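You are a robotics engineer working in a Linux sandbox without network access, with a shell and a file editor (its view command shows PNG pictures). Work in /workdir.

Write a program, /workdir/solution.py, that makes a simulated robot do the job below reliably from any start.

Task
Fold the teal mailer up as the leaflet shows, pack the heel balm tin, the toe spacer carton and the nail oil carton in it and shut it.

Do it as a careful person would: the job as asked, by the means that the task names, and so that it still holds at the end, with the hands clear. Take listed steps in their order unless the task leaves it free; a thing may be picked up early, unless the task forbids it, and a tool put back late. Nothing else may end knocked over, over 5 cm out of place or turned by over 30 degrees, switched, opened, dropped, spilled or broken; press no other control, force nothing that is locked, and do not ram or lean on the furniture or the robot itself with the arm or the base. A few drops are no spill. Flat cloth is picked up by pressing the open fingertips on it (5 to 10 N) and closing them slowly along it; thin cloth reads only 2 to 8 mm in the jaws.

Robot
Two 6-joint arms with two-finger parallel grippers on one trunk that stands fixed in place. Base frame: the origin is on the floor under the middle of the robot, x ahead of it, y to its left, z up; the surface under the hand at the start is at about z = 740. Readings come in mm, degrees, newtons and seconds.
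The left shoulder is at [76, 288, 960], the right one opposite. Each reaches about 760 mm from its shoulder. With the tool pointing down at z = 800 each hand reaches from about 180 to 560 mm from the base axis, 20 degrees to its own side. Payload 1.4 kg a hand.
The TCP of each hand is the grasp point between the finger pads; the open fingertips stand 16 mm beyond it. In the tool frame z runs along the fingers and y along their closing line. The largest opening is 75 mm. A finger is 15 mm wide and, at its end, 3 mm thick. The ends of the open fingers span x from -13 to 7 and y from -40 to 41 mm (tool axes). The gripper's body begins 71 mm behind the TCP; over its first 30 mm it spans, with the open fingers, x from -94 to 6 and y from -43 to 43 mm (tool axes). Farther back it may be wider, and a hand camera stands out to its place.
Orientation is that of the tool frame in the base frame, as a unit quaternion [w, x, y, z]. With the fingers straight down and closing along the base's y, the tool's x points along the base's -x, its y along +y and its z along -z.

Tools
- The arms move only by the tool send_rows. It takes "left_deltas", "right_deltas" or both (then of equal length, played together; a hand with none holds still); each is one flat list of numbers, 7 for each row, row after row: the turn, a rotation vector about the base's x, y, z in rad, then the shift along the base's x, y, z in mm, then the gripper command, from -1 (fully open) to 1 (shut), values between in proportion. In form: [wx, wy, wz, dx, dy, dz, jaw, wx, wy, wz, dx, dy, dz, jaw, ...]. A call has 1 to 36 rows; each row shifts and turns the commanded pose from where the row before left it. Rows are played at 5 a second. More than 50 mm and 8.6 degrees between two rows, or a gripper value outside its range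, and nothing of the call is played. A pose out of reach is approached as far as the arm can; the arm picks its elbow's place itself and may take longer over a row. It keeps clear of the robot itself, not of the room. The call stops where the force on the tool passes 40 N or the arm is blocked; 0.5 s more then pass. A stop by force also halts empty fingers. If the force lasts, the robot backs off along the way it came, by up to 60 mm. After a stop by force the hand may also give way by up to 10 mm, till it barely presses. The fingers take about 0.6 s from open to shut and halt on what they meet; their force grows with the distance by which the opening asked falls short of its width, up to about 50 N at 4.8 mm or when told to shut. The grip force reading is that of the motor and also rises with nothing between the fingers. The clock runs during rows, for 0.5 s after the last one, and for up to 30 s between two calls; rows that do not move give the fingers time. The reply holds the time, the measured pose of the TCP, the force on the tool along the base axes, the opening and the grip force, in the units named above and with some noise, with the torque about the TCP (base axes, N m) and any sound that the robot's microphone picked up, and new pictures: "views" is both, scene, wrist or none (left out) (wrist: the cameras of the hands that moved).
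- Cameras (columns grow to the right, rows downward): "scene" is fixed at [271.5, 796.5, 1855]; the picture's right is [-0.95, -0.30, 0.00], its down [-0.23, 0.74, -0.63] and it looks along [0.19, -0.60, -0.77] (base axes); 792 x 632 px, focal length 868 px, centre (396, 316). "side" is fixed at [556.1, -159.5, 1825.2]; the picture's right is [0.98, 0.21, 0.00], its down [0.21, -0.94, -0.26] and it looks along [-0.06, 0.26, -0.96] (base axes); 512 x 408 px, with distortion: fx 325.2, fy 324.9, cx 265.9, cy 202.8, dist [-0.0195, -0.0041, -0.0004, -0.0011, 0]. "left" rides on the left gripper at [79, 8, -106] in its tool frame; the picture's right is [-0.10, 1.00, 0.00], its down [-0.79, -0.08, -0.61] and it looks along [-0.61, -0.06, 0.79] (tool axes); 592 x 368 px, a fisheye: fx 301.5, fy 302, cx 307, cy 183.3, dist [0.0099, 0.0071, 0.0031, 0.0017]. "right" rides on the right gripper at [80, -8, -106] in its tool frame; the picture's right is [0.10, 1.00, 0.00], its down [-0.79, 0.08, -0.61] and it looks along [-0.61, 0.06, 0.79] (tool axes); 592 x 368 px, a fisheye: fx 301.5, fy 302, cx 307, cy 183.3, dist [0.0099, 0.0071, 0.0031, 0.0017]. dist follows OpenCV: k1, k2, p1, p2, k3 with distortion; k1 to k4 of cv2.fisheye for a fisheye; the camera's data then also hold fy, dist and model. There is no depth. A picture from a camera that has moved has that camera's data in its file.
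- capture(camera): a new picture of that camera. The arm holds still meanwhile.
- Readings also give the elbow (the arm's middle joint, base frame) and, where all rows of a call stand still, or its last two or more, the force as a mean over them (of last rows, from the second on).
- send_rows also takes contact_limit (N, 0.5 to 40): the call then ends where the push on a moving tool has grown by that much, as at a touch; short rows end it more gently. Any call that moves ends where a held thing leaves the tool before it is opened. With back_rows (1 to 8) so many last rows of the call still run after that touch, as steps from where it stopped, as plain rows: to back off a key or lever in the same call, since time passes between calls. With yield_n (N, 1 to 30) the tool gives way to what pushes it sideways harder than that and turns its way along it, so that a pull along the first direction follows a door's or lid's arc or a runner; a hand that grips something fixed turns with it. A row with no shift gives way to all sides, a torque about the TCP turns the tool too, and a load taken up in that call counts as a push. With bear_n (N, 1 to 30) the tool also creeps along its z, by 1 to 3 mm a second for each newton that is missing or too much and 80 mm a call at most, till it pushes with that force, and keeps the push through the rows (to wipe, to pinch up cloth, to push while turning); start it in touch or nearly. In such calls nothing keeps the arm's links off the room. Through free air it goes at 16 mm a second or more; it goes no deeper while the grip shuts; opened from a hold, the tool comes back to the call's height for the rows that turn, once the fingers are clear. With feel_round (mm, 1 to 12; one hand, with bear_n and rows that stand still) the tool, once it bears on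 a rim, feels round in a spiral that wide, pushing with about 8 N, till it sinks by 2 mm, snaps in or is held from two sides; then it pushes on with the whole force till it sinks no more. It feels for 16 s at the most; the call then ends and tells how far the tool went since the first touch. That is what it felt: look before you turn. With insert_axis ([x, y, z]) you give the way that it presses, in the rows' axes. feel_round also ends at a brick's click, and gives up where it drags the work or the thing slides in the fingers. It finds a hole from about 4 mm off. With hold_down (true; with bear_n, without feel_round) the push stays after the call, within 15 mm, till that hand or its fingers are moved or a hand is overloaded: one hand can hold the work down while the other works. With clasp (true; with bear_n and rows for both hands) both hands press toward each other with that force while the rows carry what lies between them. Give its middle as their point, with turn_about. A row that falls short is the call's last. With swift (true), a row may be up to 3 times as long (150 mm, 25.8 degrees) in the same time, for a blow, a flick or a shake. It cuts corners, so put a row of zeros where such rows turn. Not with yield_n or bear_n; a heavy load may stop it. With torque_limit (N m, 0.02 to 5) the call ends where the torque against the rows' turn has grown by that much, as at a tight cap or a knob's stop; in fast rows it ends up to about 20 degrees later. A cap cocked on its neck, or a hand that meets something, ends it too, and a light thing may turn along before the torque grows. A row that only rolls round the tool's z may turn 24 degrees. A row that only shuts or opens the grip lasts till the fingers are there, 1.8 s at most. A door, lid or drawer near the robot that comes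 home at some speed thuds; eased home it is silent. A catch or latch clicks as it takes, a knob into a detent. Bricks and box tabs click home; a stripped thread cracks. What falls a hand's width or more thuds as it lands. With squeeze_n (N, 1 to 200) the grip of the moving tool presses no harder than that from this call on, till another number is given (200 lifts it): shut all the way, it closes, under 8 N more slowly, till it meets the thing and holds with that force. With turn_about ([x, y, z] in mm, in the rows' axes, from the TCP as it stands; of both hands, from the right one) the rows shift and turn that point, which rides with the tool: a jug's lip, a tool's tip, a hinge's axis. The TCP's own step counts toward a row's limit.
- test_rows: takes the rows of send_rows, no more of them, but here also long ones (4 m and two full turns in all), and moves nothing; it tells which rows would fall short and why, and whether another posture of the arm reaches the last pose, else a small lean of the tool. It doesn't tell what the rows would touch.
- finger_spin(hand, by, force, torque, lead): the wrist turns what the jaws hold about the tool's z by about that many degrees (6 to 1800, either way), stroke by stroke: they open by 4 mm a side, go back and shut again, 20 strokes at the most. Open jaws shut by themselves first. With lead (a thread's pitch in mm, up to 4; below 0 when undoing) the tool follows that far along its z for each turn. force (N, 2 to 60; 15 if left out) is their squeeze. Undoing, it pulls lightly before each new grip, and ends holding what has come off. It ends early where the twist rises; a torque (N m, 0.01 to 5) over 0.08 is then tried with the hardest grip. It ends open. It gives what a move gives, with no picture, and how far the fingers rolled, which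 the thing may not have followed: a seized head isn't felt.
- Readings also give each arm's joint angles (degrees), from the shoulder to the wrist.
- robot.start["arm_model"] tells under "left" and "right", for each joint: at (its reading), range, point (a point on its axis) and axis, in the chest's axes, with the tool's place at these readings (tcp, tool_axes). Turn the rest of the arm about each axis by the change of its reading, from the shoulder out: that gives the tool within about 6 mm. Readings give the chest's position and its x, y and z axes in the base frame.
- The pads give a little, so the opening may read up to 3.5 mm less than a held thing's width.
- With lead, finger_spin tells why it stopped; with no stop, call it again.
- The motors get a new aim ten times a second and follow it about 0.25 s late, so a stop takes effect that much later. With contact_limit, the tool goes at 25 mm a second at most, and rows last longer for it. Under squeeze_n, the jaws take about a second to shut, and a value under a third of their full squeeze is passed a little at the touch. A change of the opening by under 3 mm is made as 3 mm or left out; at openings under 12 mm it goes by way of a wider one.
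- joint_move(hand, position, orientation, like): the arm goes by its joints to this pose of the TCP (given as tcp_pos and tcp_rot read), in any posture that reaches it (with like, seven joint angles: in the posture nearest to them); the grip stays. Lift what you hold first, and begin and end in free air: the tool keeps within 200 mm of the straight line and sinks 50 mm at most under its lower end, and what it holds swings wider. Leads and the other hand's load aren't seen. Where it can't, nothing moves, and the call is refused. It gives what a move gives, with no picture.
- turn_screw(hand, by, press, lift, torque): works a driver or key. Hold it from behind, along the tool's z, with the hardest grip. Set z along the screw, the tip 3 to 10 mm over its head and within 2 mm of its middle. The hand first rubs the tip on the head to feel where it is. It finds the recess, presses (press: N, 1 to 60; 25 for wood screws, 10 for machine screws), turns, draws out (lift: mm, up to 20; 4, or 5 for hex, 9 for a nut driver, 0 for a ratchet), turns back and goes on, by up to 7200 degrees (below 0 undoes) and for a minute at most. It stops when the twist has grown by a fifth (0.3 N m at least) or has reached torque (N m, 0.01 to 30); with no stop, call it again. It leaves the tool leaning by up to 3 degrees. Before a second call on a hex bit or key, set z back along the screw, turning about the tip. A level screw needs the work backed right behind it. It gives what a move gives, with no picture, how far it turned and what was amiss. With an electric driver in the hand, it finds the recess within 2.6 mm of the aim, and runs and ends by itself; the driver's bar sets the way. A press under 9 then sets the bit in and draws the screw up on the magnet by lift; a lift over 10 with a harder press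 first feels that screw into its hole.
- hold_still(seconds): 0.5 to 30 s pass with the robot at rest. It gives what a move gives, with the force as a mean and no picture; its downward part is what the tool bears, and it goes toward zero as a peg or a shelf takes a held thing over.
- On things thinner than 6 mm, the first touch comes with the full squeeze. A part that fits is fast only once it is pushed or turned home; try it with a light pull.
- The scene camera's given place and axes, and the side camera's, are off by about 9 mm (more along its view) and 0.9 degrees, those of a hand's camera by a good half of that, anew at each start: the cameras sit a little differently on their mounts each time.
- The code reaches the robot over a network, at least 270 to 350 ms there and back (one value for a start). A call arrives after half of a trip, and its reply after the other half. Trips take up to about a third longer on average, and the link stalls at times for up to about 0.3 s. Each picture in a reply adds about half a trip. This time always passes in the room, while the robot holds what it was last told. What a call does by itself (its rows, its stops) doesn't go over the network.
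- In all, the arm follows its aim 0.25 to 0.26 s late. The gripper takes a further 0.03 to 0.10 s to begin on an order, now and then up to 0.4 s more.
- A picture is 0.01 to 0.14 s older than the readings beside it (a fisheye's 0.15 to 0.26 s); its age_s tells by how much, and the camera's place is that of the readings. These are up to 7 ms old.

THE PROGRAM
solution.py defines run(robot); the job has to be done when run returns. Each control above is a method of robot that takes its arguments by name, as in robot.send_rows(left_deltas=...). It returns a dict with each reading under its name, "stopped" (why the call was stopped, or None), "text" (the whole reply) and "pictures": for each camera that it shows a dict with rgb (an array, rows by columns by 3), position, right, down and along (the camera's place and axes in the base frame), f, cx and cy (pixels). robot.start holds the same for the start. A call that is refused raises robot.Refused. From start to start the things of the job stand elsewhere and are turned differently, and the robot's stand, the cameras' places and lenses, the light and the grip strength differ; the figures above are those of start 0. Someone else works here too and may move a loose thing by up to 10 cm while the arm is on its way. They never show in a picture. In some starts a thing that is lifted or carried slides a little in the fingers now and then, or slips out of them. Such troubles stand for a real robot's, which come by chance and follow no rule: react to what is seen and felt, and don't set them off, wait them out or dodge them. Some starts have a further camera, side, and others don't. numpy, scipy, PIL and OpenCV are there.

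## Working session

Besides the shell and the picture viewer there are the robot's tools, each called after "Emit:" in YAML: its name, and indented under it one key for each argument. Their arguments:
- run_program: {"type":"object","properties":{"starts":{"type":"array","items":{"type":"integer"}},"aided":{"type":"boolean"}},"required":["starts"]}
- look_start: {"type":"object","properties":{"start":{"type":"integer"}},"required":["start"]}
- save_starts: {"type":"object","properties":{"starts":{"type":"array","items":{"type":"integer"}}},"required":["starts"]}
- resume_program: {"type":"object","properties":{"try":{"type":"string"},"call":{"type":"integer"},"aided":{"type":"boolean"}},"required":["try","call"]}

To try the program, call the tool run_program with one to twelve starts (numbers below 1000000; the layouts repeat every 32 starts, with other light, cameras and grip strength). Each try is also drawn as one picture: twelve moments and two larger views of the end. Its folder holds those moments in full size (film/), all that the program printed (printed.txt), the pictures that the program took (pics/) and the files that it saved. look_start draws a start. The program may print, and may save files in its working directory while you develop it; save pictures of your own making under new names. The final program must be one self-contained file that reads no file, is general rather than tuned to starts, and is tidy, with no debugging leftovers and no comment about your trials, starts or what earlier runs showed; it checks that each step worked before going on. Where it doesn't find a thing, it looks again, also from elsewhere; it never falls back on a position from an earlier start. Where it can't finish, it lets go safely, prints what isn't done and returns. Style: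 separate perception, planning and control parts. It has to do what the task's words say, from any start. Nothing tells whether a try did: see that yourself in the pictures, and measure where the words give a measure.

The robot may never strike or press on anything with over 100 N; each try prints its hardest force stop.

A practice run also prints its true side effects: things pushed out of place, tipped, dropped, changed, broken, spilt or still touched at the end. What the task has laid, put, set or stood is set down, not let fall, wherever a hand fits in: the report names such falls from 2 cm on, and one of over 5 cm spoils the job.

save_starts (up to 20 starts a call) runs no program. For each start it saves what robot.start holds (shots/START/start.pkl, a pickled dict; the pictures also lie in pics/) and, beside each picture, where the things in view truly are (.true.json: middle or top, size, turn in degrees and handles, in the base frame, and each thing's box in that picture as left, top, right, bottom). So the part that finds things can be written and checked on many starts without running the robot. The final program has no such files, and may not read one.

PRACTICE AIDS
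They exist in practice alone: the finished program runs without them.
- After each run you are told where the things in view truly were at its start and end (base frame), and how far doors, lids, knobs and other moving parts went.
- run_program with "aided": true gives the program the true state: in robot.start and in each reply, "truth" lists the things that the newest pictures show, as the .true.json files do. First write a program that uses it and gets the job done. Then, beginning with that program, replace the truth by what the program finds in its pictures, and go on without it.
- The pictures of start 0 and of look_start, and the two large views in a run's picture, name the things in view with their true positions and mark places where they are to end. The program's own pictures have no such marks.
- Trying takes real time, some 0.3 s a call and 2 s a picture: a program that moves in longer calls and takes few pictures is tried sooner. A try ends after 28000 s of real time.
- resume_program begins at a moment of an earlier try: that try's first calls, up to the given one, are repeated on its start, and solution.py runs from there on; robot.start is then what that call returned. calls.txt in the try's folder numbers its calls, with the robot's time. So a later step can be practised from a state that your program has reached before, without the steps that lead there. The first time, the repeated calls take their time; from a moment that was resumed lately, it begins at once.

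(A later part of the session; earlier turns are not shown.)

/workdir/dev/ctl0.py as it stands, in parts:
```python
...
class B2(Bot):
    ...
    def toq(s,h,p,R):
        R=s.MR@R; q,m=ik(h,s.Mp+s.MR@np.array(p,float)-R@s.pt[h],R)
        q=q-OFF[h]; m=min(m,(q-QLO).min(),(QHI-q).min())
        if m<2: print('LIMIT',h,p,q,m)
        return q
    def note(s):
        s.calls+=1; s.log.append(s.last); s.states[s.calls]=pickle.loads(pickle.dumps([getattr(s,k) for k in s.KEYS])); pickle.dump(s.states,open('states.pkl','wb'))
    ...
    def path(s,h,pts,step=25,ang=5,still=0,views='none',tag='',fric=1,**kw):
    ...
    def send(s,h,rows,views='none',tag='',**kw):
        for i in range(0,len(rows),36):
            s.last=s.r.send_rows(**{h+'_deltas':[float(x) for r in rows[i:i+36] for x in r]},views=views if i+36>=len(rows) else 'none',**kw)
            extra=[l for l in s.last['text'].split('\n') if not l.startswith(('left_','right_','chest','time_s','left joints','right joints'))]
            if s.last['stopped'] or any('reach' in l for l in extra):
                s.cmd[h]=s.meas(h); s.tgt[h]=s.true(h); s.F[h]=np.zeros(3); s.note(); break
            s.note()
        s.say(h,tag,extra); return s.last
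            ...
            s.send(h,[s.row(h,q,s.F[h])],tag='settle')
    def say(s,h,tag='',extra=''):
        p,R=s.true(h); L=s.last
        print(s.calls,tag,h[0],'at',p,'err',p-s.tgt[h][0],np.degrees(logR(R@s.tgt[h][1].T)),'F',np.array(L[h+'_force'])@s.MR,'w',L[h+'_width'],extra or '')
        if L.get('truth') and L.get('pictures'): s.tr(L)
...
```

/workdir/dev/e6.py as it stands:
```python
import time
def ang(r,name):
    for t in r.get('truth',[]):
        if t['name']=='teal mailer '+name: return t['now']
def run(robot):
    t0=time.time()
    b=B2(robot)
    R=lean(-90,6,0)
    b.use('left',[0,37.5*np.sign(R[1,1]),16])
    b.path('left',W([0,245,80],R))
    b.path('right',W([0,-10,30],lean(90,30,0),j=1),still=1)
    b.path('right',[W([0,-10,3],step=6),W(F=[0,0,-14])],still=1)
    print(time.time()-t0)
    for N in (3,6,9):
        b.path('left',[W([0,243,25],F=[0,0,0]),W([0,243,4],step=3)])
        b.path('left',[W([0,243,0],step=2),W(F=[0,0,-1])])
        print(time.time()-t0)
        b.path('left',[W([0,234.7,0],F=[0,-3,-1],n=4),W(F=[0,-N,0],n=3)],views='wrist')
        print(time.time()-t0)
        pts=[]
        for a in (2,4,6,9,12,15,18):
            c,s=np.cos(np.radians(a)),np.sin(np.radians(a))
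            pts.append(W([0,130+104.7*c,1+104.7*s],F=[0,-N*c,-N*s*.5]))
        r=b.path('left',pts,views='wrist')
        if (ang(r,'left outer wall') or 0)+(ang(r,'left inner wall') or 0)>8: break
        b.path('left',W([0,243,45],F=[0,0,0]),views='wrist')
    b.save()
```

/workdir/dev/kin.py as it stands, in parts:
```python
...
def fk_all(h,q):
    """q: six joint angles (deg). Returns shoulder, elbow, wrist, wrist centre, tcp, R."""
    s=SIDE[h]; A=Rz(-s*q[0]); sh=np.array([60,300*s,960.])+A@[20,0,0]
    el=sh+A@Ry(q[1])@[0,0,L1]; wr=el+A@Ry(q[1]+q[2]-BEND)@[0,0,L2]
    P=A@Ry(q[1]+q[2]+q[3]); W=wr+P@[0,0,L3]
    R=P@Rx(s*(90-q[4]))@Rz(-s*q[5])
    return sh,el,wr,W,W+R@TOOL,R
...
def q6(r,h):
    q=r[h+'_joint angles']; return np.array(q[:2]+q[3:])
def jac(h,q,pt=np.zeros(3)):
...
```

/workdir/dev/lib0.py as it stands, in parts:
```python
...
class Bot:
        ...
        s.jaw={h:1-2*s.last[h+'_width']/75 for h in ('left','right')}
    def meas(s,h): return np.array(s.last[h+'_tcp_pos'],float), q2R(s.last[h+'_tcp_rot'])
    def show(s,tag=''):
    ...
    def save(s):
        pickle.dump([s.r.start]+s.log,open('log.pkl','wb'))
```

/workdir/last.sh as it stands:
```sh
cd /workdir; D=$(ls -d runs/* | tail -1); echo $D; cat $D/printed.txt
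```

```bash
cd /workdir; sh last.sh
```

```text
runs/010_start0
LIMIT left [ -4.2 209.8  97.1] [  24.2    1.6  131.6   44.    85.5 -119.3] -1.2906235195729323
LIMIT left [ -3.4 216.8  93.7] [  22.9    0.3  133.8   43.3   85.2 -125.6] -7.585809747270275
LIMIT left [ -2.5 223.9  90.3] [  21.3   -0.9  135.9   42.7   84.9 -132.1] -14.074432881794309
LIMIT left [ -1.7 230.9  86.8] [  19.6   -2.   137.9   42.1   84.7 -138.8] -20.774502248428604
LIMIT left [ -0.8 238.   83.4] [  17.6   -3.   139.9   41.5   84.5 -145.7] -27.702769751799025
LIMIT left [  0. 245.  80.] [  15.4   -4.   141.7   41.    84.3 -152.9] -34.873366865237614
1  l at [ -6.3 207.6  98.2] err [0. 0. 0.] [0. 0. 0.] F [ 1.6 -2.6  0.2] w 75.0 ['left hand out of reach, approached as far as the arm can: row 30 (row 30: joint 6 at its end (1 is at the shoulder); short by 8.0 mm and 5.0 degrees)']
LIMIT right [ -36.6 -105.9  121. ] [ 20.8  27.6 100.1  63.7  67.  119.4] -1.3805363202929612
LIMIT right [-34.  -99.  114.5] [ 21.6  27.6 101.7  61.1  65.6 125.1] -7.073901443753144
LIMIT right [-31.4 -92.2 108. ] [ 22.4  27.7 103.4  58.3  64.3 130.9] -12.925695287217678
LIMIT right [-28.8 -85.3 101.5] [ 23.3  27.7 105.1  55.4  63.1 136.9] -18.945651106880007
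LIMIT right [-26.2 -78.5  95. ] [ 24.3  27.7 106.7  52.2  61.9 143.1] -25.140322910505034
LIMIT right [-23.6 -71.6  88.5] [ 25.4  27.7 108.4  48.8  60.9 149.5] -31.512019917104197
LIMIT right [-20.9 -64.8  82. ] [ 26.5  27.8 110.   45.3  60.  156.1] -38.057724644234185
LIMIT right [-18.3 -57.9  75.5] [ 27.7  27.9 111.6  41.6  59.3 162.8] -44.76813711595338
LIMIT right [-15.7 -51.1  69. ] [ 29.1  28.1 113.   37.8  58.8 169.6] -51.627031794269584
LIMIT right [-13.1 -44.2  62.5] [ 30.4  28.4 114.4  33.9  58.5 176.6] -58.61112975424817
LIMIT right [-10.5 -37.4  56. ] [ 31.9  28.8 115.6  29.9  58.5 183.7] -65.69065449484594
LIMIT right [ -7.9 -30.5  49.5] [  33.4   29.3  116.6   26.    58.6 -169.2] -54.86935605822646
LIMIT right [ -5.2 -23.7  43. ] [  34.9   30.   117.5   22.2   59.  -162. ] -47.707055199979095
LIMIT right [ -2.6 -16.8  36.5] [  36.5   30.8  118.1   18.5   59.6 -154.9] -40.561342971622054
LIMIT right [  0. -10.  30.] [  38.1   31.8  118.4   14.9   60.5 -147.8] -33.46931953529182
2  r at [ -39.6 -108.5  119.6] err [0. 0. 0.] [0. 0. 0.] F [-0.7 -0.4  0.2] w 29.0 ['right hand out of reach, approached as far as the arm can: row 21 (row 21: joint 6 at its end (1 is at the shoulder); short by 3.0 mm and 1.0 degrees)']
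LIMIT right [ -39.6 -108.5  119.6] [ 20.5  27.9 100.   64.3  67.3 117.3] 0.6530677085084733
LIMIT right [ -38.1 -104.9  115.3] [ 21.   28.6  99.9  63.5  67.2 117.9] 0.09667181809062697
LIMIT right [ -36.6 -101.2  111. ] [ 21.6  29.4  99.8  62.6  67.1 118.5] -0.45463093387782294
LIMIT right [-35.2 -97.6 106.7] [ 22.1  30.1  99.7  61.8  66.9 119. ] -1.0008094830289025
LIMIT right [-33.7 -93.9 102.3] [ 22.6  30.9  99.6  61.   66.8 119.5] -1.5418370642759953
LIMIT right [-32.2 -90.3  98. ] [ 23.1  31.7  99.4  60.2  66.7 120.1] -2.0776910887017266
LIMIT right [-30.8 -86.6  93.7] [ 23.6  32.4  99.2  59.5  66.6 120.6] -2.608353016969687
LIMIT right [-29.3 -83.   89.4] [ 24.1  33.2  98.9  58.7  66.5 121.1] -3.1338082298669576
LIMIT right [-27.8 -79.3  85.1] [ 24.6  34.1  98.7  58.   66.4 121.7] -3.6540458965562124
LIMIT right [-26.4 -75.7  80.7] [ 25.1  34.9  98.4  57.3  66.3 122.2] -4.169058841089779
LIMIT right [-24.9 -72.   76.4] [ 25.6  35.7  98.   56.6  66.2 122.7] -4.678843407708186
LIMIT right [-23.4 -68.4  72.1] [ 26.1  36.6  97.7  55.9  66.1 123.2] -5.18339932541592
LIMIT right [-22.  -64.7  67.8] [ 26.6  37.4  97.3  55.3  66.  123.7] -5.682729572296594
LIMIT right [-20.5 -61.1  63.5] [ 27.   38.3  96.9  54.6  65.9 124.2] -6.1768402399998905
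LIMIT right [-19.  -57.4  59.1] [ 27.5  39.2  96.5  54.   65.8 124.7] -6.6657403988000965
LIMIT right [-17.6 -53.8  54.8] [ 27.9  40.1  96.   53.4  65.8 125.1] -7.149441963597269
LIMIT right [-16.1 -50.1  50.5] [ 28.4  41.   95.5  52.8  65.7 125.6] -7.627959561200981
LIMIT right [-14.7 -46.5  46.2] [ 28.8  41.9  95.   52.3  65.6 126.1] -8.101310399207534
LIMIT right [-13.2 -42.8  41.9] [ 29.3  42.8  94.4  51.7  65.5 126.6] -8.569514136751309
LIMIT right [-11.7 -39.2  37.6] [ 29.7  43.7  93.8  51.2  65.4 127. ] -9.0325927573857
LIMIT right [-10.3 -35.5  33.2] [ 30.1  44.7  93.2  50.7  65.4 127.5] -9.49057044431865
LIMIT right [ -8.8 -31.9  28.9] [ 30.6  45.6  92.5  50.3  65.3 127.9] -9.943473458204522
LIMIT right [ -7.3 -28.2  24.6] [ 31.   46.6  91.8  49.8  65.2 128.4] -10.391330017668082
LIMIT right [ -5.9 -24.6  20.3] [ 31.4  47.5  91.1  49.4  65.2 128.8] -10.834170182712484
LIMIT right [ -4.4 -20.9  16. ] [ 31.8  48.5  90.4  49.   65.1 129.3] -11.272025741141675
LIMIT right [ -2.9 -17.3  11.6] [ 32.2  49.5  89.6  48.6  65.  129.7] -11.704930098105649
LIMIT right [ -1.5 -13.6   7.3] [ 32.6  50.5  88.8  48.3  65.  130.1] -12.132918168857799
LIMIT right [  0. -10.   3.] [ 33.   51.5  87.9  47.9  64.9 130.6] -12.556026274793851
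LIMIT right [  0. -10.   3.] [ 33.   51.5  87.9  47.9  64.9 130.6] -12.556026274793851
LIMIT right [  0. -10.   3.] [ 33.   51.5  87.9  47.9  64.9 130.6] -12.556026274793851
LIMIT right [  0. -10.   3.] [ 33.   51.5  87.9  47.9  64.9 130.6] -12.556026274793851
LIMIT right [  0. -10.   3.] [ 33.   51.5  87.9  47.9  64.9 130.6] -12.556026274793851
LIMIT right [  0. -10.   3.] [ 33.   51.5  87.9  47.9  64.9 130.6] -12.556026274793851
LIMIT right [  0. -10.   3.] [ 33.   51.5  87.9  47.9  64.9 130.6] -12.556026274793851
3  r at [ -40.1 -105.9  110.2] err [0. 0. 0.] [0. 0. 0.] F [-1.1 -0.4  0.7] w 0.0 ['right hand out of reach, approached as far as the arm can: row 2 (row 2: joint 6 at its end (1 is at the shoulder); short by 7.0 mm and 1.0 degrees)']
15.388449668884277
LIMIT left [ -6.3 207.6  98.2] [  24.8    1.5  131.3   44.2   85.4 -117.4] 0.6106784048723028
LIMIT left [ -4.7 216.4  79.9] [  22.9    3.1  134.6   39.5   85.2 -119.3] -1.2521303790655196
LIMIT left [ -3.2 225.3  61.6] [  21.     5.2  137.5   34.5   85.1 -121.2] -3.179211138545014
LIMIT left [ -1.6 234.1  43.3] [  19.     7.9  140.1   29.4   84.9 -123.2] -5.169364374622347
LIMIT left [  0. 243.  25.] [  16.9   11.1  142.4   24.1   84.8 -125.2] -7.220703407974057
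LIMIT left [  0. 243.  25.] [  16.9   11.1  142.4   24.1   84.8 -125.2] -7.220703407974057
LIMIT left [  0. 243.  22.] [  16.9   11.8  142.6   23.2   84.8 -125.2] -7.220703407974057
LIMIT left [  0. 243.  19.] [  16.9   12.5  142.8   22.4   84.8 -125.2] -7.220703407974057
LIMIT left [  0. 243.  16.] [  16.9   13.1  143.    21.5   84.8 -125.2] -7.220703407974057
LIMIT left [  0. 243.  13.] [  16.9   13.8  143.2   20.6   84.8 -125.2] -7.220703407974057
LIMIT left [  0. 243.  10.] [  16.9   14.5  143.4   19.7   84.8 -125.2] -7.220703407974057
LIMIT left [  0. 243.   7.] [  16.9   15.3  143.5   18.8   84.8 -125.2] -7.220703407974057
LIMIT left [  0. 243.   4.] [  16.9   16.   143.7   17.9   84.8 -125.2] -7.220703407974057
4  l at [ -7.3 209.1  93.2] err [0. 0. 0.] [0. 0. 0.] F [-1.   0.6  0.7] w 75.0 ['left hand out of reach, approached as far as the arm can: row 1 (row 1: joint 6 at its end (1 is at the shoulder); short by 17.0 mm and 1.0 degrees)']
LIMIT left [ -7.3 209.1  93.2] [  24.6    1.6  132.5   42.7   85.4 -117.5] 0.48974904257640617
LIMIT left [ -7.2 209.8  91.3] [  24.5    1.8  132.9   42.2   85.4 -117.7] 0.34420379323198347
LIMIT left [ -7.  210.4  89.5] [  24.3    2.   133.2   41.7   85.4 -117.8] 0.1982850858793057
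LIMIT left [ -6.9 211.1  87.6] [  24.2    2.2  133.5   41.3   85.3 -117.9] 0.05199338141363796
LIMIT left [ -6.7 211.8  85.7] [  24.     2.4  133.8   40.8   85.3 -118.1] -0.09467083745765592
LIMIT left [ -6.6 212.5  83.9] [  23.9    2.6  134.1   40.3   85.3 -118.2] -0.24170706603888448
LIMIT left [ -6.4 213.1  82. ] [  23.7    2.8  134.4   39.8   85.3 -118.4] -0.38911477747140566
LIMIT left [ -6.3 213.8  80.1] [  23.6    3.   134.7   39.3   85.3 -118.5] -0.5368934225603965
LIMIT left [ -6.1 214.5  78.3] [  23.4    3.2  135.    38.8   85.3 -118.7] -0.6850424296031008
LIMIT left [ -6.  215.2  76.4] [  23.3    3.4  135.2   38.3   85.3 -118.8] -0.8335612042184835
LIMIT left [ -5.8 215.9  74.6] [  23.1    3.7  135.5   37.8   85.3 -119. ] -0.9824491291786757
LIMIT left [ -5.7 216.5  72.7] [  23.     3.9  135.8   37.3   85.2 -119.1] -1.1317055642420968
LIMIT left [ -5.5 217.2  70.8] [  22.9    4.1  136.1   36.8   85.2 -119.3] -1.281329845988111
LIMIT left [ -5.4 217.9  69. ] [  22.7    4.4  136.4   36.3   85.2 -119.4] -1.4313212876538586
LIMIT left [ -5.3 218.6  67.1] [  22.5    4.6  136.6   35.8   85.2 -119.6] -1.5816791789725073
LIMIT left [ -5.1 219.3  65.2] [  22.4    4.9  136.9   35.3   85.2 -119.7] -1.7324027860139495
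LIMIT left [ -5.  219.9  63.4] [  22.2    5.1  137.2   34.8   85.2 -119.9] -1.8834913510272742
LIMIT left [ -4.8 220.6  61.5] [  22.1    5.4  137.4   34.3   85.2 -120. ] -2.0349440922850874
LIMIT left [ -4.7 221.3  59.6] [  21.9    5.6  137.7   33.7   85.2 -120.2] -2.186760203930575
LIMIT left [ -4.5 222.   57.8] [  21.8    5.9  137.9   33.2   85.1 -120.3] -2.338938855826214
LIMIT left [ -4.4 222.6  55.9] [  21.6    6.2  138.2   32.7   85.1 -120.5] -2.4914791934052403
LIMIT left [ -4.2 223.3  54.1] [  21.5    6.5  138.4   32.2   85.1 -120.6] -2.644380337525135
LIMIT left [ -4.1 224.   52.2] [  21.3    6.8  138.7   31.7   85.1 -120.8] -2.7976413843238817
LIMIT left [ -3.9 224.7  50.3] [  21.2    7.   138.9   31.1   85.1 -121. ] -2.951261405078327
LIMIT left [ -3.8 225.4  48.5] [  21.     7.3  139.2   30.6   85.1 -121.1] -3.105239446065653
LIMIT left [ -3.6 226.   46.6] [  20.9    7.6  139.4   30.1   85.1 -121.3] -3.2595745284270095
LIMIT left [ -3.5 226.7  44.7] [  20.7    8.   139.6   29.6   85.1 -121.4] -3.4142656480342595
LIMIT left [ -3.4 227.4  42.9] [  20.6    8.3  139.9   29.    85.  -121.6] -3.56931177535931
LIMIT left [ -3.2 228.1  41. ] [  20.4    8.6  140.1   28.5   85.  -121.7] -3.7247118553464134
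LIMIT left [ -3.1 228.8  39.1] [  20.3    8.9  140.3   28.    85.  -121.9] -3.8804648072873817
LIMIT left [ -2.9 229.4  37.3] [  20.1    9.2  140.5   27.4   85.  -122. ] -4.036569524699814
LIMIT left [ -2.8 230.1  35.4] [  19.9    9.6  140.7   26.9   85.  -122.2] -4.193024875208565
LIMIT left [ -2.6 230.8  33.5] [  19.8    9.9  141.    26.4   85.  -122.3] -4.349829700430163
LIMIT left [ -2.5 231.5  31.7] [  19.6   10.2  141.2   25.8   85.  -122.5] -4.506982815860738
LIMIT left [ -2.3 232.1  29.8] [  19.5   10.6  141.4   25.3   85.  -122.7] -4.664483010766915
LIMIT left [ -2.2 232.8  28. ] [  19.3   11.   141.6   24.8   84.9 -122.8] -4.822329048080491
LIMIT left [ -2.  233.5  26.1] [  19.2   11.3  141.8   24.2   84.9 -123. ] -4.980519664296352
LIMIT left [ -1.9 234.2  24.2] [  19.    11.7  141.9   23.7   84.9 -123.1] -5.139053569373914
LIMIT left [ -1.8 234.9  22.4] [  18.8   12.   142.1   23.1   84.9 -123.3] -5.2979294466423426
LIMIT left [ -1.6 235.5  20.5] [  18.7   12.4  142.3   22.6   84.9 -123.5] -5.45714595270924
LIMIT left [ -1.5 236.2  18.6] [  18.5   12.8  142.5   22.    84.9 -123.6] -5.616701717373346
LIMIT left [ -1.3 236.9  16.8] [  18.4   13.2  142.7   21.5   84.9 -123.8] -5.776595343540805
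LIMIT left [ -1.2 237.6  14.9] [  18.2   13.6  142.8   20.9   84.9 -123.9] -5.936825407145548
LIMIT left [ -1.  238.3  13. ] [  18.    14.   143.    20.4   84.9 -124.1] -6.097390457073473
LIMIT left [ -0.9 238.9  11.2] [  17.9   14.4  143.2   19.8   84.8 -124.3] -6.258289015090796
LIMIT left [ -0.7 239.6   9.3] [  17.7   14.8  143.3   19.3   84.8 -124.4] -6.419519575776576
LIMIT left [ -0.6 240.3   7.5] [  17.6   15.2  143.5   18.7   84.8 -124.6] -6.581080606459196
LIMIT left [ -0.4 241.    5.6] [  17.4   15.6  143.6   18.2   84.8 -124.7] -6.742970547157256
LIMIT left [ -0.3 241.6   3.7] [  17.2   16.   143.8   17.6   84.8 -124.9] -6.905187810524794
LIMIT left [ -0.1 242.3   1.9] [  17.1   16.4  143.9   17.1   84.8 -125.1] -7.067730781800833
LIMIT left [  0. 243.  -0.] [  16.9   16.9  144.1   16.5   84.8 -125.2] -7.230597818763499
LIMIT left [  0. 243.   0.] [  16.9   16.9  144.1   16.5   84.8 -125.2] -7.230597818763499
LIMIT left [  0. 243.   0.] [  16.9   16.9  144.1   16.5   84.8 -125.2] -7.230597818763499
5  l at [ -9.9 211.9  77.1] err [0. 0. 0.] [0. 0. 0.] F [ 0.1 -0.   1.8] w 75.0 ['left hand out of reach, approached as far as the arm can: row 7 (row 7: joint 6 at its end (1 is at the shoulder); short by 4.0 mm and 0.0 degrees)']
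18.931751251220703
LIMIT left [ -9.9 211.9  77.1] [  24.4    3.3  135.1   38.7   85.3 -117.6] 0.4078190627586906
LIMIT left [ -7.4 217.6  57.8] [  23.     6.2  137.6   33.4   85.2 -119. ] -1.0274447344979905
LIMIT left [ -5.  223.3  38.5] [  21.6    9.5  139.7   28.1   85.1 -120.5] -2.480758792981021
LIMIT left [ -2.5 229.   19.3] [  20.1   13.4  141.5   22.6   85.  -122. ] -3.9505623608330467
LIMIT left [  0.  234.7   0. ] [  18.6   17.7  142.8   17.1   84.9 -123.4] -5.435172457514142
LIMIT left [  0.  234.7   0. ] [  18.6   17.7  142.8   17.1   84.9 -123.4] -5.435172457514142
LIMIT left [  0.  234.7   0. ] [  18.6   17.7  142.8   17.1   84.9 -123.4] -5.435172457514142
LIMIT left [  0.  234.7   0. ] [  18.6   17.7  142.8   17.1   84.9 -123.4] -5.435172457514142
LIMIT left [  0.  234.7   0. ] [  18.6   17.7  142.8   17.1   84.9 -123.4] -5.435172457514142
6  l at [-10.6 212.8  65.3] err [0. 0. 0.] [0. 0. 0.] F [-0.5 -0.1  1. ] w 75.0 ['left hand out of reach, approached as far as the arm can: row 1 (row 1: joint 6 at its end (1 is at the shoulder); short by 12.0 mm and 1.0 degrees)']
       M [357.0, 34.0, 741.0] 14.0 0
21.494279623031616
LIMIT left [-10.6 212.8  65.3] [  24.3    5.3  136.4   35.8   85.1 -117.7] 0.3212253079429104
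LIMIT left [ -7.1 220.1  45.1] [  22.4    8.6  138.8   30.3   85.  -119.6] -1.568892316089702
LIMIT left [ -3.5 227.4  24.9] [  20.5   12.4  140.7   24.7   84.9 -121.5] -3.483197635350578
LIMIT left [  0.  234.6   4.7] [  18.5   16.8  142.1   19.    84.7 -123.4] -5.417810642959253
LIMIT left [  0.  234.6   4.7] [  18.5   16.8  142.1   19.    84.7 -123.4] -5.417810642959253
LIMIT left [  0.  234.4   8.3] [  18.6   16.   141.9   20.    84.7 -123.4] -5.378914555599238
LIMIT left [  0.  234.4   8.3] [  18.6   16.   141.9   20.    84.7 -123.4] -5.378914555599238
LIMIT left [  0.  234.1  11.9] [  18.6   15.2  141.7   21.1   84.7 -123.3] -5.314216001794179
LIMIT left [  0.  234.1  11.9] [  18.6   15.2  141.7   21.1   84.7 -123.3] -5.314216001794179
LIMIT left [  0.  233.4  17.4] [  18.8   14.   141.2   22.7   84.8 -123.2] -5.169228701704995
LIMIT left [  0.  233.4  17.4] [  18.8   14.   141.2   22.7   84.8 -123.2] -5.169228701704995
LIMIT left [  0.  232.4  22.8] [  19.    12.9  140.8   24.2   84.8 -123. ] -4.967599282020586
LIMIT left [  0.  232.4  22.8] [  19.    12.9  140.8   24.2   84.8 -123. ] -4.967599282020586
LIMIT left [  0.  231.1  28.1] [  19.2   11.9  140.2   25.8   84.8 -122.7] -4.71066355692281
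LIMIT left [  0.  231.1  28.1] [  19.2   11.9  140.2   25.8   84.8 -122.7] -4.71066355692281
LIMIT left [  0.  229.6  33.4] [  19.5   11.   139.6   27.3   84.8 -122.4] -4.400114748906731
< truncated lines 159-170 >
....6 -124.8] -6.758274142190558
LIMIT left [  0. 243.  19.] [  16.8   12.8  142.2   23.    84.6 -124.8] -6.758274142190558
LIMIT left [  0. 243.  16.] [  16.8   13.5  142.4   22.1   84.6 -124.8] -6.758274142190558
LIMIT left [  0. 243.  13.] [  16.8   14.2  142.6   21.2   84.6 -124.8] -6.758274142190558
LIMIT left [  0. 243.  10.] [  16.8   14.9  142.8   20.4   84.6 -124.8] -6.758274142190558
LIMIT left [  0. 243.   7.] [  16.8   15.6  142.9   19.5   84.6 -124.8] -6.758274142190558
LIMIT left [  0. 243.   4.] [  16.8   16.3  143.1   18.6   84.6 -124.8] -6.758274142190558
9  l at [-12.2 216.   54.1] err [0. 0. 0.] [0. 0. 0.] F [-0.3 -0.7  0.6] w 75.0 ['left hand out of reach, approached as far as the arm can: row 1 (row 1: joint 6 at its end (1 is at the shoulder); short by 23.0 mm and 1.0 degrees)']
LIMIT left [-12.2 216.   54.1] [  23.9    6.8  138.    32.9   85.1 -117.5] 0.5464326170880582
LIMIT left [-11.8 216.8  52.4] [  23.6    7.1  138.2   32.4   85.1 -117.7] 0.3237296217892265
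LIMIT left [-11.4 217.7  50.6] [  23.4    7.3  138.4   31.9   85.1 -117.9] 0.10060142576661235
LIMIT left [-11.  218.6  48.9] [  23.2    7.6  138.7   31.4   85.1 -118.1] -0.12294640285109892
LIMIT left [-10.6 219.5  47.1] [  23.     7.9  138.9   30.9   85.1 -118.3] -0.3469082238705994
LIMIT left [-10.2 220.3  45.4] [  22.8    8.2  139.1   30.5   85.1 -118.6] -0.5712783255874001
LIMIT left [ -9.8 221.2  43.7] [  22.5    8.5  139.3   30.    85.  -118.8] -0.7960509253680499
LIMIT left [ -9.4 222.1  41.9] [  22.3    8.8  139.5   29.5   85.  -119. ] -1.02122017026025
LIMIT left [ -9.  222.9  40.2] [  22.1    9.1  139.7   29.    85.  -119.2] -1.2467801376315606
LIMIT left [ -8.6 223.8  38.4] [  21.9    9.4  139.9   28.5   85.  -119.5] -1.4727248358362743
LIMIT left [ -8.3 224.7  36.7] [  21.6    9.7  140.    28.    85.  -119.7] -1.69904820491071
LIMIT left [ -7.9 225.6  34.9] [  21.4   10.1  140.2   27.5   85.  -119.9] -1.925744117296631
LIMIT left [ -7.5 226.4  33.2] [  21.2   10.4  140.4   27.1   85.  -120.2] -2.152806378593013
LIMIT left [ -7.1 227.3  31.4] [  20.9   10.7  140.6   26.6   84.9 -120.4] -2.380228728335652
LIMIT left [ -6.7 228.2  29.7] [  20.7   11.1  140.8   26.1   84.9 -120.6] -2.608004840804952
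LIMIT left [ -6.3 229.   27.9] [  20.5   11.4  140.9   25.6   84.9 -120.8] -2.8361283258615373
LIMIT left [ -5.9 229.9  26.2] [  20.3   11.7  141.1   25.1   84.9 -121.1] -3.064592729809462
LIMIT left [ -5.5 230.8  24.4] [  20.    12.1  141.2   24.6   84.9 -121.3] -3.293391536287203
LIMIT left [ -5.1 231.7  22.7] [  19.8   12.4  141.4   24.1   84.9 -121.5] -3.5225181671856802
LIMIT left [ -4.7 232.5  21. ] [  19.6   12.8  141.6   23.6   84.8 -121.8] -3.7519659835935784
LIMIT left [ -4.3 233.4  19.2] [  19.3   13.2  141.7   23.1   84.8 -122. ] -3.981728286769709
LIMIT left [ -3.9 234.3  17.5] [  19.1   13.5  141.9   22.6   84.8 -122.2] -4.211798319141735
LIMIT left [ -3.5 235.2  15.7] [  18.9   13.9  142.    22.1   84.8 -122.4] -4.442169265331415
LIMIT left [ -3.1 236.   14. ] [  18.7   14.3  142.1   21.6   84.8 -122.7] -4.672834253206005
LIMIT left [ -2.8 236.9  12.2] [  18.4   14.7  142.3   21.1   84.8 -122.9] -4.9037863549553435
LIMIT left [ -2.4 237.8  10.5] [  18.2   15.   142.4   20.6   84.8 -123.1] -5.135018588194242
LIMIT left [ -2.  238.6   8.7] [  18.    15.4  142.5   20.2   84.7 -123.4] -5.3665239170902765
LIMIT left [ -1.6 239.5   7. ] [  17.7   15.8  142.6   19.7   84.7 -123.6] -5.5982952535157295
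LIMIT left [ -1.2 240.4   5.2] [  17.5   16.2  142.8   19.2   84.7 -123.8] -5.8303254582245785
LIMIT left [ -0.8 241.3   3.5] [  17.3   16.6  142.9   18.7   84.7 -124.1] -6.062607342052445
LIMIT left [ -0.4 242.1   1.7] [  17.    17.   143.    18.2   84.7 -124.3] -6.295133667140888
LIMIT left [  0. 243.   0.] [  16.8   17.4  143.1   17.7   84.7 -124.5] -6.527897148183868
LIMIT left [  0. 243.   0.] [  16.8   17.4  143.1   17.7   84.7 -124.5] -6.527897148183868
LIMIT left [  0. 243.   0.] [  16.8   17.4  143.1   17.7   84.7 -124.5] -6.527897148183868
10  l at [-14.9 219.5  43.3] err [0. 0. 0.] [0. 0. 0.] F [ 0.  -1.1  1.2] w 75.0 ['left hand out of reach, approached as far as the arm can: row 4 (row 4: joint 6 at its end (1 is at the shoulder); short by 4.0 mm and 0.0 degrees)']
28.422614812850952
LIMIT left [-14.9 219.5  43.3] [  23.3    8.3  139.5   30.3   84.7 -117.5] 0.45290059424048934
LIMIT left [-11.2 223.3  32.5] [  22.    10.7  140.2   27.3   84.7 -118.8] -0.8234524062879984
LIMIT left [ -7.5 227.1  21.6] [  20.7   13.1  140.8   24.4   84.6 -120.1] -2.091748100949232
LIMIT left [ -3.7 230.9  10.8] [  19.5   15.7  141.2   21.5   84.5 -121.4] -3.3508324973739434
LIMIT left [  0.  234.7   0. ] [  18.2   18.4  141.5   18.7   84.4 -122.6] -4.599603825618303
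LIMIT left [  0.  234.7   0. ] [  18.2   18.4  141.5   18.7   84.4 -122.6] -4.599603825618303
LIMIT left [  0.  234.7   0. ] [  18.2   18.4  141.5   18.7   84.4 -122.6] -4.599603825618303
LIMIT left [  0.  234.7   0. ] [  18.2   18.4  141.5   18.7   84.4 -122.6] -4.599603825618303
LIMIT left [  0.  234.7   0. ] [  18.2   18.4  141.5   18.7   84.4 -122.6] -4.599603825618303
11  l at [-16.  219.6  35.7] err [0. 0. 0.] [0. 0. 0.] F [-2.   0.4  1.3] w 75.0 ['left hand out of reach, approached as far as the arm can: row 1 (row 1: joint 6 at its end (1 is at the shoulder); short by 8.0 mm and 1.0 degrees)']
       M [357.0, 34.0, 741.0] 14.0 0
30.501412868499756
LIMIT left [-16.  219.6  35.7] [  23.4    9.9  140.1   28.4   84.7 -117.6] 0.3922257649502683
LIMIT left [ -8.  227.1  20.2] [  20.8   13.5  140.7   24.3   84.5 -120.2] -2.2170858744605653
LIMIT left [  0.  234.6   4.7] [  18.2   17.5  141.    20.3   84.4 -122.8] -4.7784269671587225
LIMIT left [  0.  234.6   4.7] [  18.2   17.5  141.    20.3   84.4 -122.8] -4.7784269671587225
LIMIT left [  0.  234.4   8.3] [  18.3   16.7  140.8   21.4   84.4 -122.7] -4.739931301239153
LIMIT left [  0.  234.4   8.3] [  18.3   16.7  140.8   21.4   84.4 -122.7] -4.739931301239153
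LIMIT left [  0.  234.1  11.9] [  18.3   15.9  140.5   22.4   84.4 -122.7] -4.675896966824865
LIMIT left [  0.  234.1  11.9] [  18.3   15.9  140.5   22.4   84.4 -122.7] -4.675896966824865
LIMIT left [  0.  233.4  17.4] [  18.5   14.7  140.1   23.9   84.4 -122.5] -4.532389846563149
LIMIT left [  0.  233.4  17.4] [  18.5   14.7  140.1   23.9   84.4 -122.5] -4.532389846563149
LIMIT left [  0.  232.4  22.8] [  18.7   13.7  139.6   25.5   84.4 -122.3] -4.332799695509934
LIMIT left [  0.  232.4  22.8] [  18.7   13.7  139.6   25.5   84.4 -122.3] -4.332799695509934
LIMIT left [  0.  231.1  28.1] [  18.9   12.7  139.1   27.    84.4 -122.1] -4.078430132907741
LIMIT left [  0.  231.1  28.1] [  18.9   12.7  139.1   27.    84.4 -122.1] -4.078430132907741
LIMIT left [  0.  229.6  33.4] [  19.2   11.8  138.5   28.4   84.4 -121.8] -3.770934102288109
12  l at [-15.4 217.7  32.4] err [0. 0. 0.] [0. 0. 0.] F [0.  0.2 2.5] w 75.0 ['left hand out of reach, approached as far as the arm can: row 1 (row 1: joint 6 at its end (1 is at the shoulder); short by 16.0 mm and 3.0 degrees)']
       M [357.0, 34.0, 741.0] 14.0 0
LIMIT left [-15.4 217.7  32.4] [  23.4   10.7  140.1   27.4   84.3 -117.5] 0.45805431122076357
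LIMIT left [ -7.7 230.3  38.7] [  19.8    9.3  139.8   29.5   84.1 -121.1] -3.1223354917759423
LIMIT left [  0. 243.  45.] [  16.2    8.1  139.1   31.6   83.9 -124.7] -6.725758460638943
13  l at [-15.2 218.   32.5] err [0. 0. 0.] [0. 0. 0.] F [-1.5  1.2  0.9] w 75.0 ['left hand out of reach, approached as far as the arm can: row 1 (row 1: joint 6 at its end (1 is at the shoulder); short by 18.0 mm and 1.0 degrees)']
       M [357.0, 34.0, 741.0] 14.0 0
LIMIT left [-15.2 218.   32.5] [  23.4   10.7  140.    27.5   84.4 -117.5] 0.5253014122952777
LIMIT left [ -7.6 230.5  28.8] [  19.8   11.4  140.5   26.7   84.2 -121. ] -3.0004956841939503
LIMIT left [  0. 243.  25.] [  16.3   12.2  140.7   26.    84.  -124.5] -6.548890959436591
LIMIT left [  0. 243.  25.] [  16.3   12.2  140.7   26.    84.  -124.5] -6.548890959436591
LIMIT left [  0. 243.  22.] [  16.3   12.8  140.9   25.1   84.  -124.5] -6.548890959436591
LIMIT left [  0. 243.  19.] [  16.3   13.5  141.1   24.3   84.  -124.5] -6.548890959436591
LIMIT left [  0. 243.  16.] [  16.3   14.2  141.3   23.4   84.  -124.5] -6.548890959436591
LIMIT left [  0. 243.  13.] [  16.3   14.8  141.5   22.5   84.  -124.5] -6.548890959436591
LIMIT left [  0. 243.  10.] [  16.3   15.5  141.7   21.7   84.  -124.5] -6.548890959436591
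LIMIT left [  0. 243.   7.] [  16.3   16.2  141.9   20.8   84.  -124.5] -6.548890959436591
LIMIT left [  0. 243.   4.] [  16.3   16.9  142.    20.    84.  -124.5] -6.548890959436591
14  l at [-14.8 219.8  31.9] err [0. 0. 0.] [0. 0. 0.] F [-1.3 -0.1  0.7] w 75.0 ['left hand out of reach, approached as far as the arm can: row 1 (row 1: joint 6 at its end (1 is at the shoulder); short by 15.0 mm and 1.0 degrees)']
LIMIT left [-14.8 219.8  31.9] [  22.9   10.8  140.1   27.4   84.3 -117.6] 0.412227305397451
LIMIT left [-14.1 220.8  30.4] [  22.6   11.1  140.2   27.    84.3 -117.9] 0.11122038030848103
LIMIT left [-13.4 221.9  29. ] [  22.3   11.4  140.3   26.7   84.3 -118.2] -0.19003775475687235
LIMIT left [-12.7 222.9  27.5] [  22.    11.7  140.5   26.3   84.3 -118.5] -0.491530737292166
LIMIT left [-12.1 224.   26.1] [  21.7   12.   140.6   25.9   84.3 -118.8] -0.7932421272540324
LIMIT left [-11.4 225.1  24.6] [  21.4   12.3  140.7   25.5   84.2 -119.1] -1.0951554123266334
LIMIT left [-10.7 226.1  23.2] [  21.1   12.6  140.8   25.1   84.2 -119.4] -1.3972540132454725
LIMIT left [-10.1 227.2  21.7] [  20.8   12.9  140.9   24.7   84.2 -119.7] -1.6995212891765874
LIMIT left [ -9.4 228.2  20.3] [  20.5   13.2  141.    24.3   84.2 -120. ] -2.0019405431464605
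LIMIT left [ -8.7 229.3  18.8] [  20.2   13.6  141.1   24.    84.2 -120.3] -2.3044950275185556
LIMIT left [ -8.  230.3  17.4] [  19.9   13.9  141.2   23.6   84.2 -120.6] -2.6071679495119753
LIMIT left [ -7.4 231.4  15.9] [  19.6   14.2  141.3   23.2   84.1 -120.9] -2.9099424767575783
LIMIT left [ -6.7 232.4  14.5] [  19.3   14.5  141.4   22.8   84.1 -121.2] -3.2128017428871942
LIMIT left [ -6.  233.5  13. ] [  19.    14.9  141.5   22.4   84.1 -121.5] -3.5157288531512023
LIMIT left [ -5.4 234.6  11.6] [  18.7   15.2  141.5   22.    84.1 -121.8] -3.818706890060014
LIMIT left [ -4.7 235.6  10.1] [  18.4   15.5  141.6   21.6   84.1 -122.1] -4.121718919044213
LIMIT left [ -4.  236.7   8.7] [  18.1   15.9  141.7   21.3   84.1 -122.4] -4.424747994129476
LIMIT left [ -3.4 237.7   7.2] [  17.8   16.2  141.8   20.9   84.1 -122.7] -4.727777163620701
LIMIT left [ -2.7 238.8   5.8] [  17.5   16.6  141.8   20.5   84.  -123. ] -5.030789475791138
LIMIT left [ -2.  239.8   4.3] [  17.2   16.9  141.9   20.1   84.  -123.3] -5.33376798457131
LIMIT left [ -1.3 240.9   2.9] [  16.9   17.2  141.9   19.7   84.  -123.6] -5.6366957552336885
LIMIT left [ -0.7 241.9   1.4] [  16.6   17.6  142.    19.4   84.  -123.9] -5.939555870067068
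LIMIT left [  0. 243.   0.] [  16.2   18.   142.    19.    84.  -124.2] -6.2423314340376095
LIMIT left [  0. 243.   0.] [  16.2   18.   142.    19.    84.  -124.2] -6.2423314340376095
LIMIT left [  0. 243.   0.] [  16.2   18.   142.    19.    84.  -124.2] -6.2423314340376095
15  l at [-17.1 222.1  25.2] err [0. 0. 0.] [0. 0. 0.] F [-0.7  0.4  2.8] w 75.0 ['left hand out of reach, approached as far as the arm can: row 3 (row 3: joint 6 at its end (1 is at the shoulder); short by 4.0 mm and 0.0 degrees)']
37.34371471405029
LIMIT left [-17.1 222.1  25.2] [  22.6   12.   140.8   25.9   84.1 -117.7] 0.3474774205737674
LIMIT left [-12.8 225.3  18.9] [  21.4   13.7  140.9   24.4   84.  -118.9] -0.8786194925384052
LIMIT left [ -8.5 228.4  12.6] [  20.2   15.4  140.8   22.8   84.  -120.1] -2.0880351179759913
LIMIT left [ -4.3 231.6   6.3] [  19.    17.1  140.7   21.3   83.9 -121.3] -3.2800524263898865
LIMIT left [  0.  234.7   0. ] [  17.8   18.9  140.5   19.8   83.9 -122.5] -4.454035038177281
LIMIT left [  0.  234.7   0. ] [  17.8   18.9  140.5   19.8   83.9 -122.5] -4.454035038177281
LIMIT left [  0.  234.7   0. ] [  17.8   18.9  140.5   19.8   83.9 -122.5] -4.454035038177281
LIMIT left [  0.  234.7   0. ] [  17.8   18.9  140.5   19.8   83.9 -122.5] -4.454035038177281
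LIMIT left [  0.  234.7   0. ] [  17.8   18.9  140.5   19.8   83.9 -122.5] -4.454035038177281
16  l at [-17.4 222.1  20.9] err [0. 0. 0.] [0. 0. 0.] F [ 0.2 -0.4  1.6] w 75.0 ['left hand out of reach, approached as far as the arm can: row 1 (row 1: joint 6 at its end (1 is at the shoulder); short by 7.0 mm and 1.0 degrees)']
       M [357.0, 34.0, 741.0] 14.0 0
39.46640968322754
LIMIT left [-17.4 222.1  20.9] [  22.6   13.   141.1   24.8   84.  -117.5] 0.537065723272562
LIMIT left [-11.6 226.3  15.5] [  20.9   14.6  140.8   23.6   84.  -119.1] -1.1032051503880496
LIMIT left [ -5.8 230.5  10.1] [  19.3   16.2  140.5   22.4   83.9 -120.7] -2.7120923140098085
LIMIT left [  0.  234.6   4.7] [  17.8   17.9  140.1   21.3   83.8 -122.3] -4.288025727147954
LIMIT left [  0.  234.6   4.7] [  17.8   17.9  140.1   21.3   83.8 -122.3] -4.288025727147954
LIMIT left [  0.  234.4   8.3] [  17.8   17.1  139.9   22.3   83.8 -122.2] -4.249698461378287
LIMIT left [  0.  234.4   8.3] [  17.8   17.1  139.9   22.3   83.8 -122.2] -4.249698461378287
LIMIT left [  0.  234.1  11.9] [  17.9   16.3  139.7   23.3   83.8 -122.2] -4.185942497381248
LIMIT left [  0.  234.1  11.9] [  17.9   16.3  139.7   23.3   83.8 -122.2] -4.185942497381248
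LIMIT left [  0.  233.4  17.4] [  18.    15.2  139.3   24.8   83.8 -122. ] -4.043051289982955
LIMIT left [  0.  233.4  17.4] [  18.    15.2  139.3   24.8   83.8 -122. ] -4.043051289982955
LIMIT left [  0.  232.4  22.8] [  18.2   14.2  138.8   26.3   83.8 -121.8] -3.844299465910325
LIMIT left [  0.  232.4  22.8] [  18.2   14.2  138.8   26.3   83.8 -121.8] -3.844299465910325
LIMIT left [  0.  231.1  28.1] [  18.4   13.2  138.3   27.8   83.8 -121.6] -3.5909674178683986
LIMIT left [  0.  231.1  28.1] [  18.4   13.2  138.3   27.8   83.8 -121.6] -3.5909674178683986
LIMIT left [  0.  229.6  33.4] [  18.8   12.3  137.7   29.3   83.9 -121.3] -3.284679243573592
17  l at [-17.7 219.4  18.8] err [0. 0. 0.] [0. 0. 0.] F [-1.1  0.3  1.4] w 75.0 ['left hand out of reach, approached as far as the arm can: row 1 (row 1: joint 6 at its end (1 is at the shoulder); short by 14.0 mm and 3.0 degrees)']
       M [357.0, 34.0, 741.0] 14.0 0
LIMIT left [-17.7 219.4  18.8] [  22.5   13.5  141.    24.3   83.2 -117.5] 0.5098030985703588
LIMIT left [ -8.8 231.2  31.9] [  18.9   10.9  139.8   28.5   83.  -121.1] -3.0604397988611822
LIMIT left [  0. 243.  45.] [  15.4    8.7  138.2   32.7   82.9 -124.6] -6.603389414348143
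18  l at [-16.9 219.8  20. ] err [0. 0. 0.] [0. 0. 0.] F [ 1.5 -1.  -1.7] w 75.0 ['left hand out of reach, approached as far as the arm can: row 1 (row 1: joint 6 at its end (1 is at the shoulder); short by 19.0 mm and 1.0 degrees)']
       M [357.0, 34.0, 741.0] 14.0 0
```

```bash
cd /workdir && cat > dev/body.py <<'EOF'
def hand_balls(width):
    """spheres (tool frame) that cover the hand: x,y,z,r"""
    B=[]
    for s in (1,-1):
        for x,z,t in ((0,11,4),(0,0,7),(-12,-2,7),(-2,-14,11),(-18,-14,11),(-32,-20,13),(-5,-32,18),(-25,-34,18),(-46,-34,18),(-8,-52,24),(-34,-52,24),(-60,-50,24),(-80,-54,24)):
            B.append((x,s*(width/2+t/2),z,max(t/2+2,6)))
    for x in (-12,-44,-76):
        for y in (-26,0,26): B.append((x,y,-82,21))
    for z in (-115,-140,-166,-185): B.append((-44,0,z,34))
    for x,z,r in ((5,-135,9),(25,-130,8),(45,-124,8),(63,-118,8),(83,-111,16)): B.append((x,0,z,r))
    return np.array(B,float)
def arm_balls(h,q,width):
    sh,el,wr,Wc,p,R=fk_all(h,q); B=hand_balls(width)
    B=np.c_[B[:,:3]@R.T+p,B[:,3]]
    L=[np.r_[a+(b-a)*t,r] for a,b,n,r in ((Wc,wr,3,36),(wr,el,7,34),(el,sh,6,40)) for t in np.arange(1,n+1)/n]
    return np.r_[B,L]
def gap(A,B): return (np.linalg.norm(A[:,None,:3]-B[None,:,:3],axis=2)-A[:,None,3]-B[None,:,3]).min()
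EOF
cat > dev/fake.py <<'EOF'
import sys,pickle,os,numpy as np
sys.path.insert(0,'/workdir')
src=open('/workdir/solution.py').read(); G={}; exec(src,G)
exec(open('/workdir/dev/body.py').read(),G)
class Fake:
    class Refused(Exception): pass
    def __init__(s,start):
        s.start=start; s.t=0; s.n=0
        s.p={h:(np.array(start[h+'_tcp_pos'],float),G['q2R'](start[h+'_tcp_rot'])) for h in G['SIDE']}; s.w={h:start[h+'_width'] for h in G['SIDE']}
    def rep(s):
        r=dict(time_s=s.t,stopped=None,text='',pictures={},truth=[])
        for h,(p,R) in s.p.items():
            q=G['ik'](h,p,R)[0]
            r.update({h+'_tcp_pos':list(p),h+'_tcp_rot':G['R2q'](R),h+'_force':[0,0,0],h+'_width':s.w[h],h+'_joint angles':list(q[:2])+[0]+list(q[2:])})
        return r
    def send_rows(s,left_deltas=None,right_deltas=None,**k):
        D={h:np.reshape(d,(-1,7)) for h,d in (('left',left_deltas),('right',right_deltas)) if d is not None}
        s.n+=1; mg=1e9; mm=(1e9,); mb=1e9
        for i in range(len(list(D.values())[0])):
            for h,d in D.items():
                r=d[i]; assert np.linalg.norm(r[:3])<np.radians(8.6) and np.linalg.norm(r[3:6])<50,('row too long',r)
                s.p[h]=(s.p[h][0]+r[3:6],G['rv'](r[:3])@s.p[h][1]); s.w[h]=(1-r[6])*37.5
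                q,m=G['ik'](h,*s.p[h]); mm=min(mm,(m,h,i,tuple(q.round())))
            B={h:G['arm_balls'](h,G['ik'](h,*s.p[h])[0],s.w[h]) for h in s.p}
            mg=min(mg,G['gap'](B['left'],B['right'])); s.t+=.2
            for h in D:
                b=B[h][:-13]; mb=min(mb,(np.linalg.norm(np.maximum(0,np.c_[b[:,0]-140,b[:,2]-890,830-b[:,2]]),axis=1)-b[:,3]).min())
        s.t+=.85
        if mg<25 or mm[0]<3 or mb<10: print(f'!! call {s.n}: gap {mg:.0f} plate {mb:.0f} margin {mm[0]:.1f}',mm[1],mm[2],np.array(mm[3]))
        return s.rep()
    def capture(s,camera): s.n+=1; return s.rep()
    def hold_still(s,seconds): s.n+=1; s.t+=seconds; return s.rep()
a=sys.argv[1]
if ':' in a:
    d,c=a.split(':'); st=pickle.load(open(f'/workdir/runs/{d}/states.pkl','rb'))[int(c)]; start=pickle.load(open('/workdir/shots/0/start.pkl','rb'))
    for h in st[0]: start[h+'_tcp_pos']=st[0][h][0]; start[h+'_tcp_rot']=G['R2q'](st[0][h][1]); start[h+'_width']=(1-st[1][h])*37.5
else: start=pickle.load(open(f'/workdir/shots/{a}/start.pkl','rb'))
os.chdir('/tmp'); G['QUIET']=True
f=Fake(start); G['run'](f); print('dry run: calls',f.n,'time',round(f.t))
EOF
python3 - <<'EOF'
import re
s=open('/workdir/dev/ctl0.py').read()
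s=s.replace("        if m<2: print('LIMIT',h,p,q,m)\n","")
s=s.replace("    def say(s,h,tag='',extra=''):\n","    def say(s,h,tag='',extra=''):\n        if QUIET: return\n")
s=s.replace("TIP=np","QUIET=False\nTIP=np",1)
s=s.replace("s.note(); break\n","s.note(); s.say(h,tag,extra); s.save(); raise SystemExit\n")
s=s.replace("""s.last=s.r.send_rows(**{h+'_deltas'""","""s.last=s.r.send_rows(**{h+'_deltas'""")
open('/workdir/dev/ctl0.py','w').write(s)
EOF
cat > mk.sh <<'EOF'
cd /workdir; cat dev/lib0.py dev/kin.py dev/ctl0.py dev/$1.py > solution.py; python3 dev/fake.py ${2:-0}
EOF
cat > /tmp/cal.py <<'EOF'
exec(open('/workdir/dev/lib0.py').read());exec(open('/workdir/dev/kin.py').read());exec(open('/workdir/dev/body.py').read())
for run in ('009','008','007'):
  L=pickle.load(open(f'/workdir/runs/{run}_start0/log.pkl','rb'))
  for i,r in enumerate(L):
    if 'left_joint angles' in r and 'right_joint angles' in r:
        print(run,i,round(gap(arm_balls('left',q6(r,'left'),r['left_width']),arm_balls('right',q6(r,'right'),r['right_width']))),'meet' in r['text'],end=' | ')
  print()
EOF
python3 /tmp/cal.py
sed -i 's/R=lean(-90,6,0)/R=lean(-90,6,180)/; s/lean(90,30,0)/lean(90,30,180)/' dev/e6.py; sh mk.sh e6
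```

```text
009 0 180 False | 009 1 162 False | 009 2 29 False | 009 3 49 False | 009 4 45 True | 009 5 37 True | 009 6 -27 False | 009 7 -27 True | 009 8 -27 True | 009 9 -27 True | 009 10 -19 False | 009 11 -22 True | 009 12 -22 True | 009 13 -22 True | 
008 0 180 False | 008 1 166 False | 008 2 34 False | 008 3 59 False | 008 4 0 False | 008 5 0 False | 008 6 -3 False | 008 7 1 False | 008 8 3 False | 008 9 0 False | 008 10 -1 False | 008 11 -1 False | 008 12 -3 False | 008 13 -13 False | 008 14 -13 False | 
007 0 243 False | 007 1 73 False | 007 2 72 False | 007 3 71 False | 007 4 71 False | 007 5 71 False | 007 6 75 False | 007 7 72 False | 007 8 70 False | 
0.05487203598022461
0.07655644416809082
0.08861470222473145
0.12389349937438965
0.13573074340820312
0.17420029640197754
0.1860949993133545
dry run: calls 18 time 39
```

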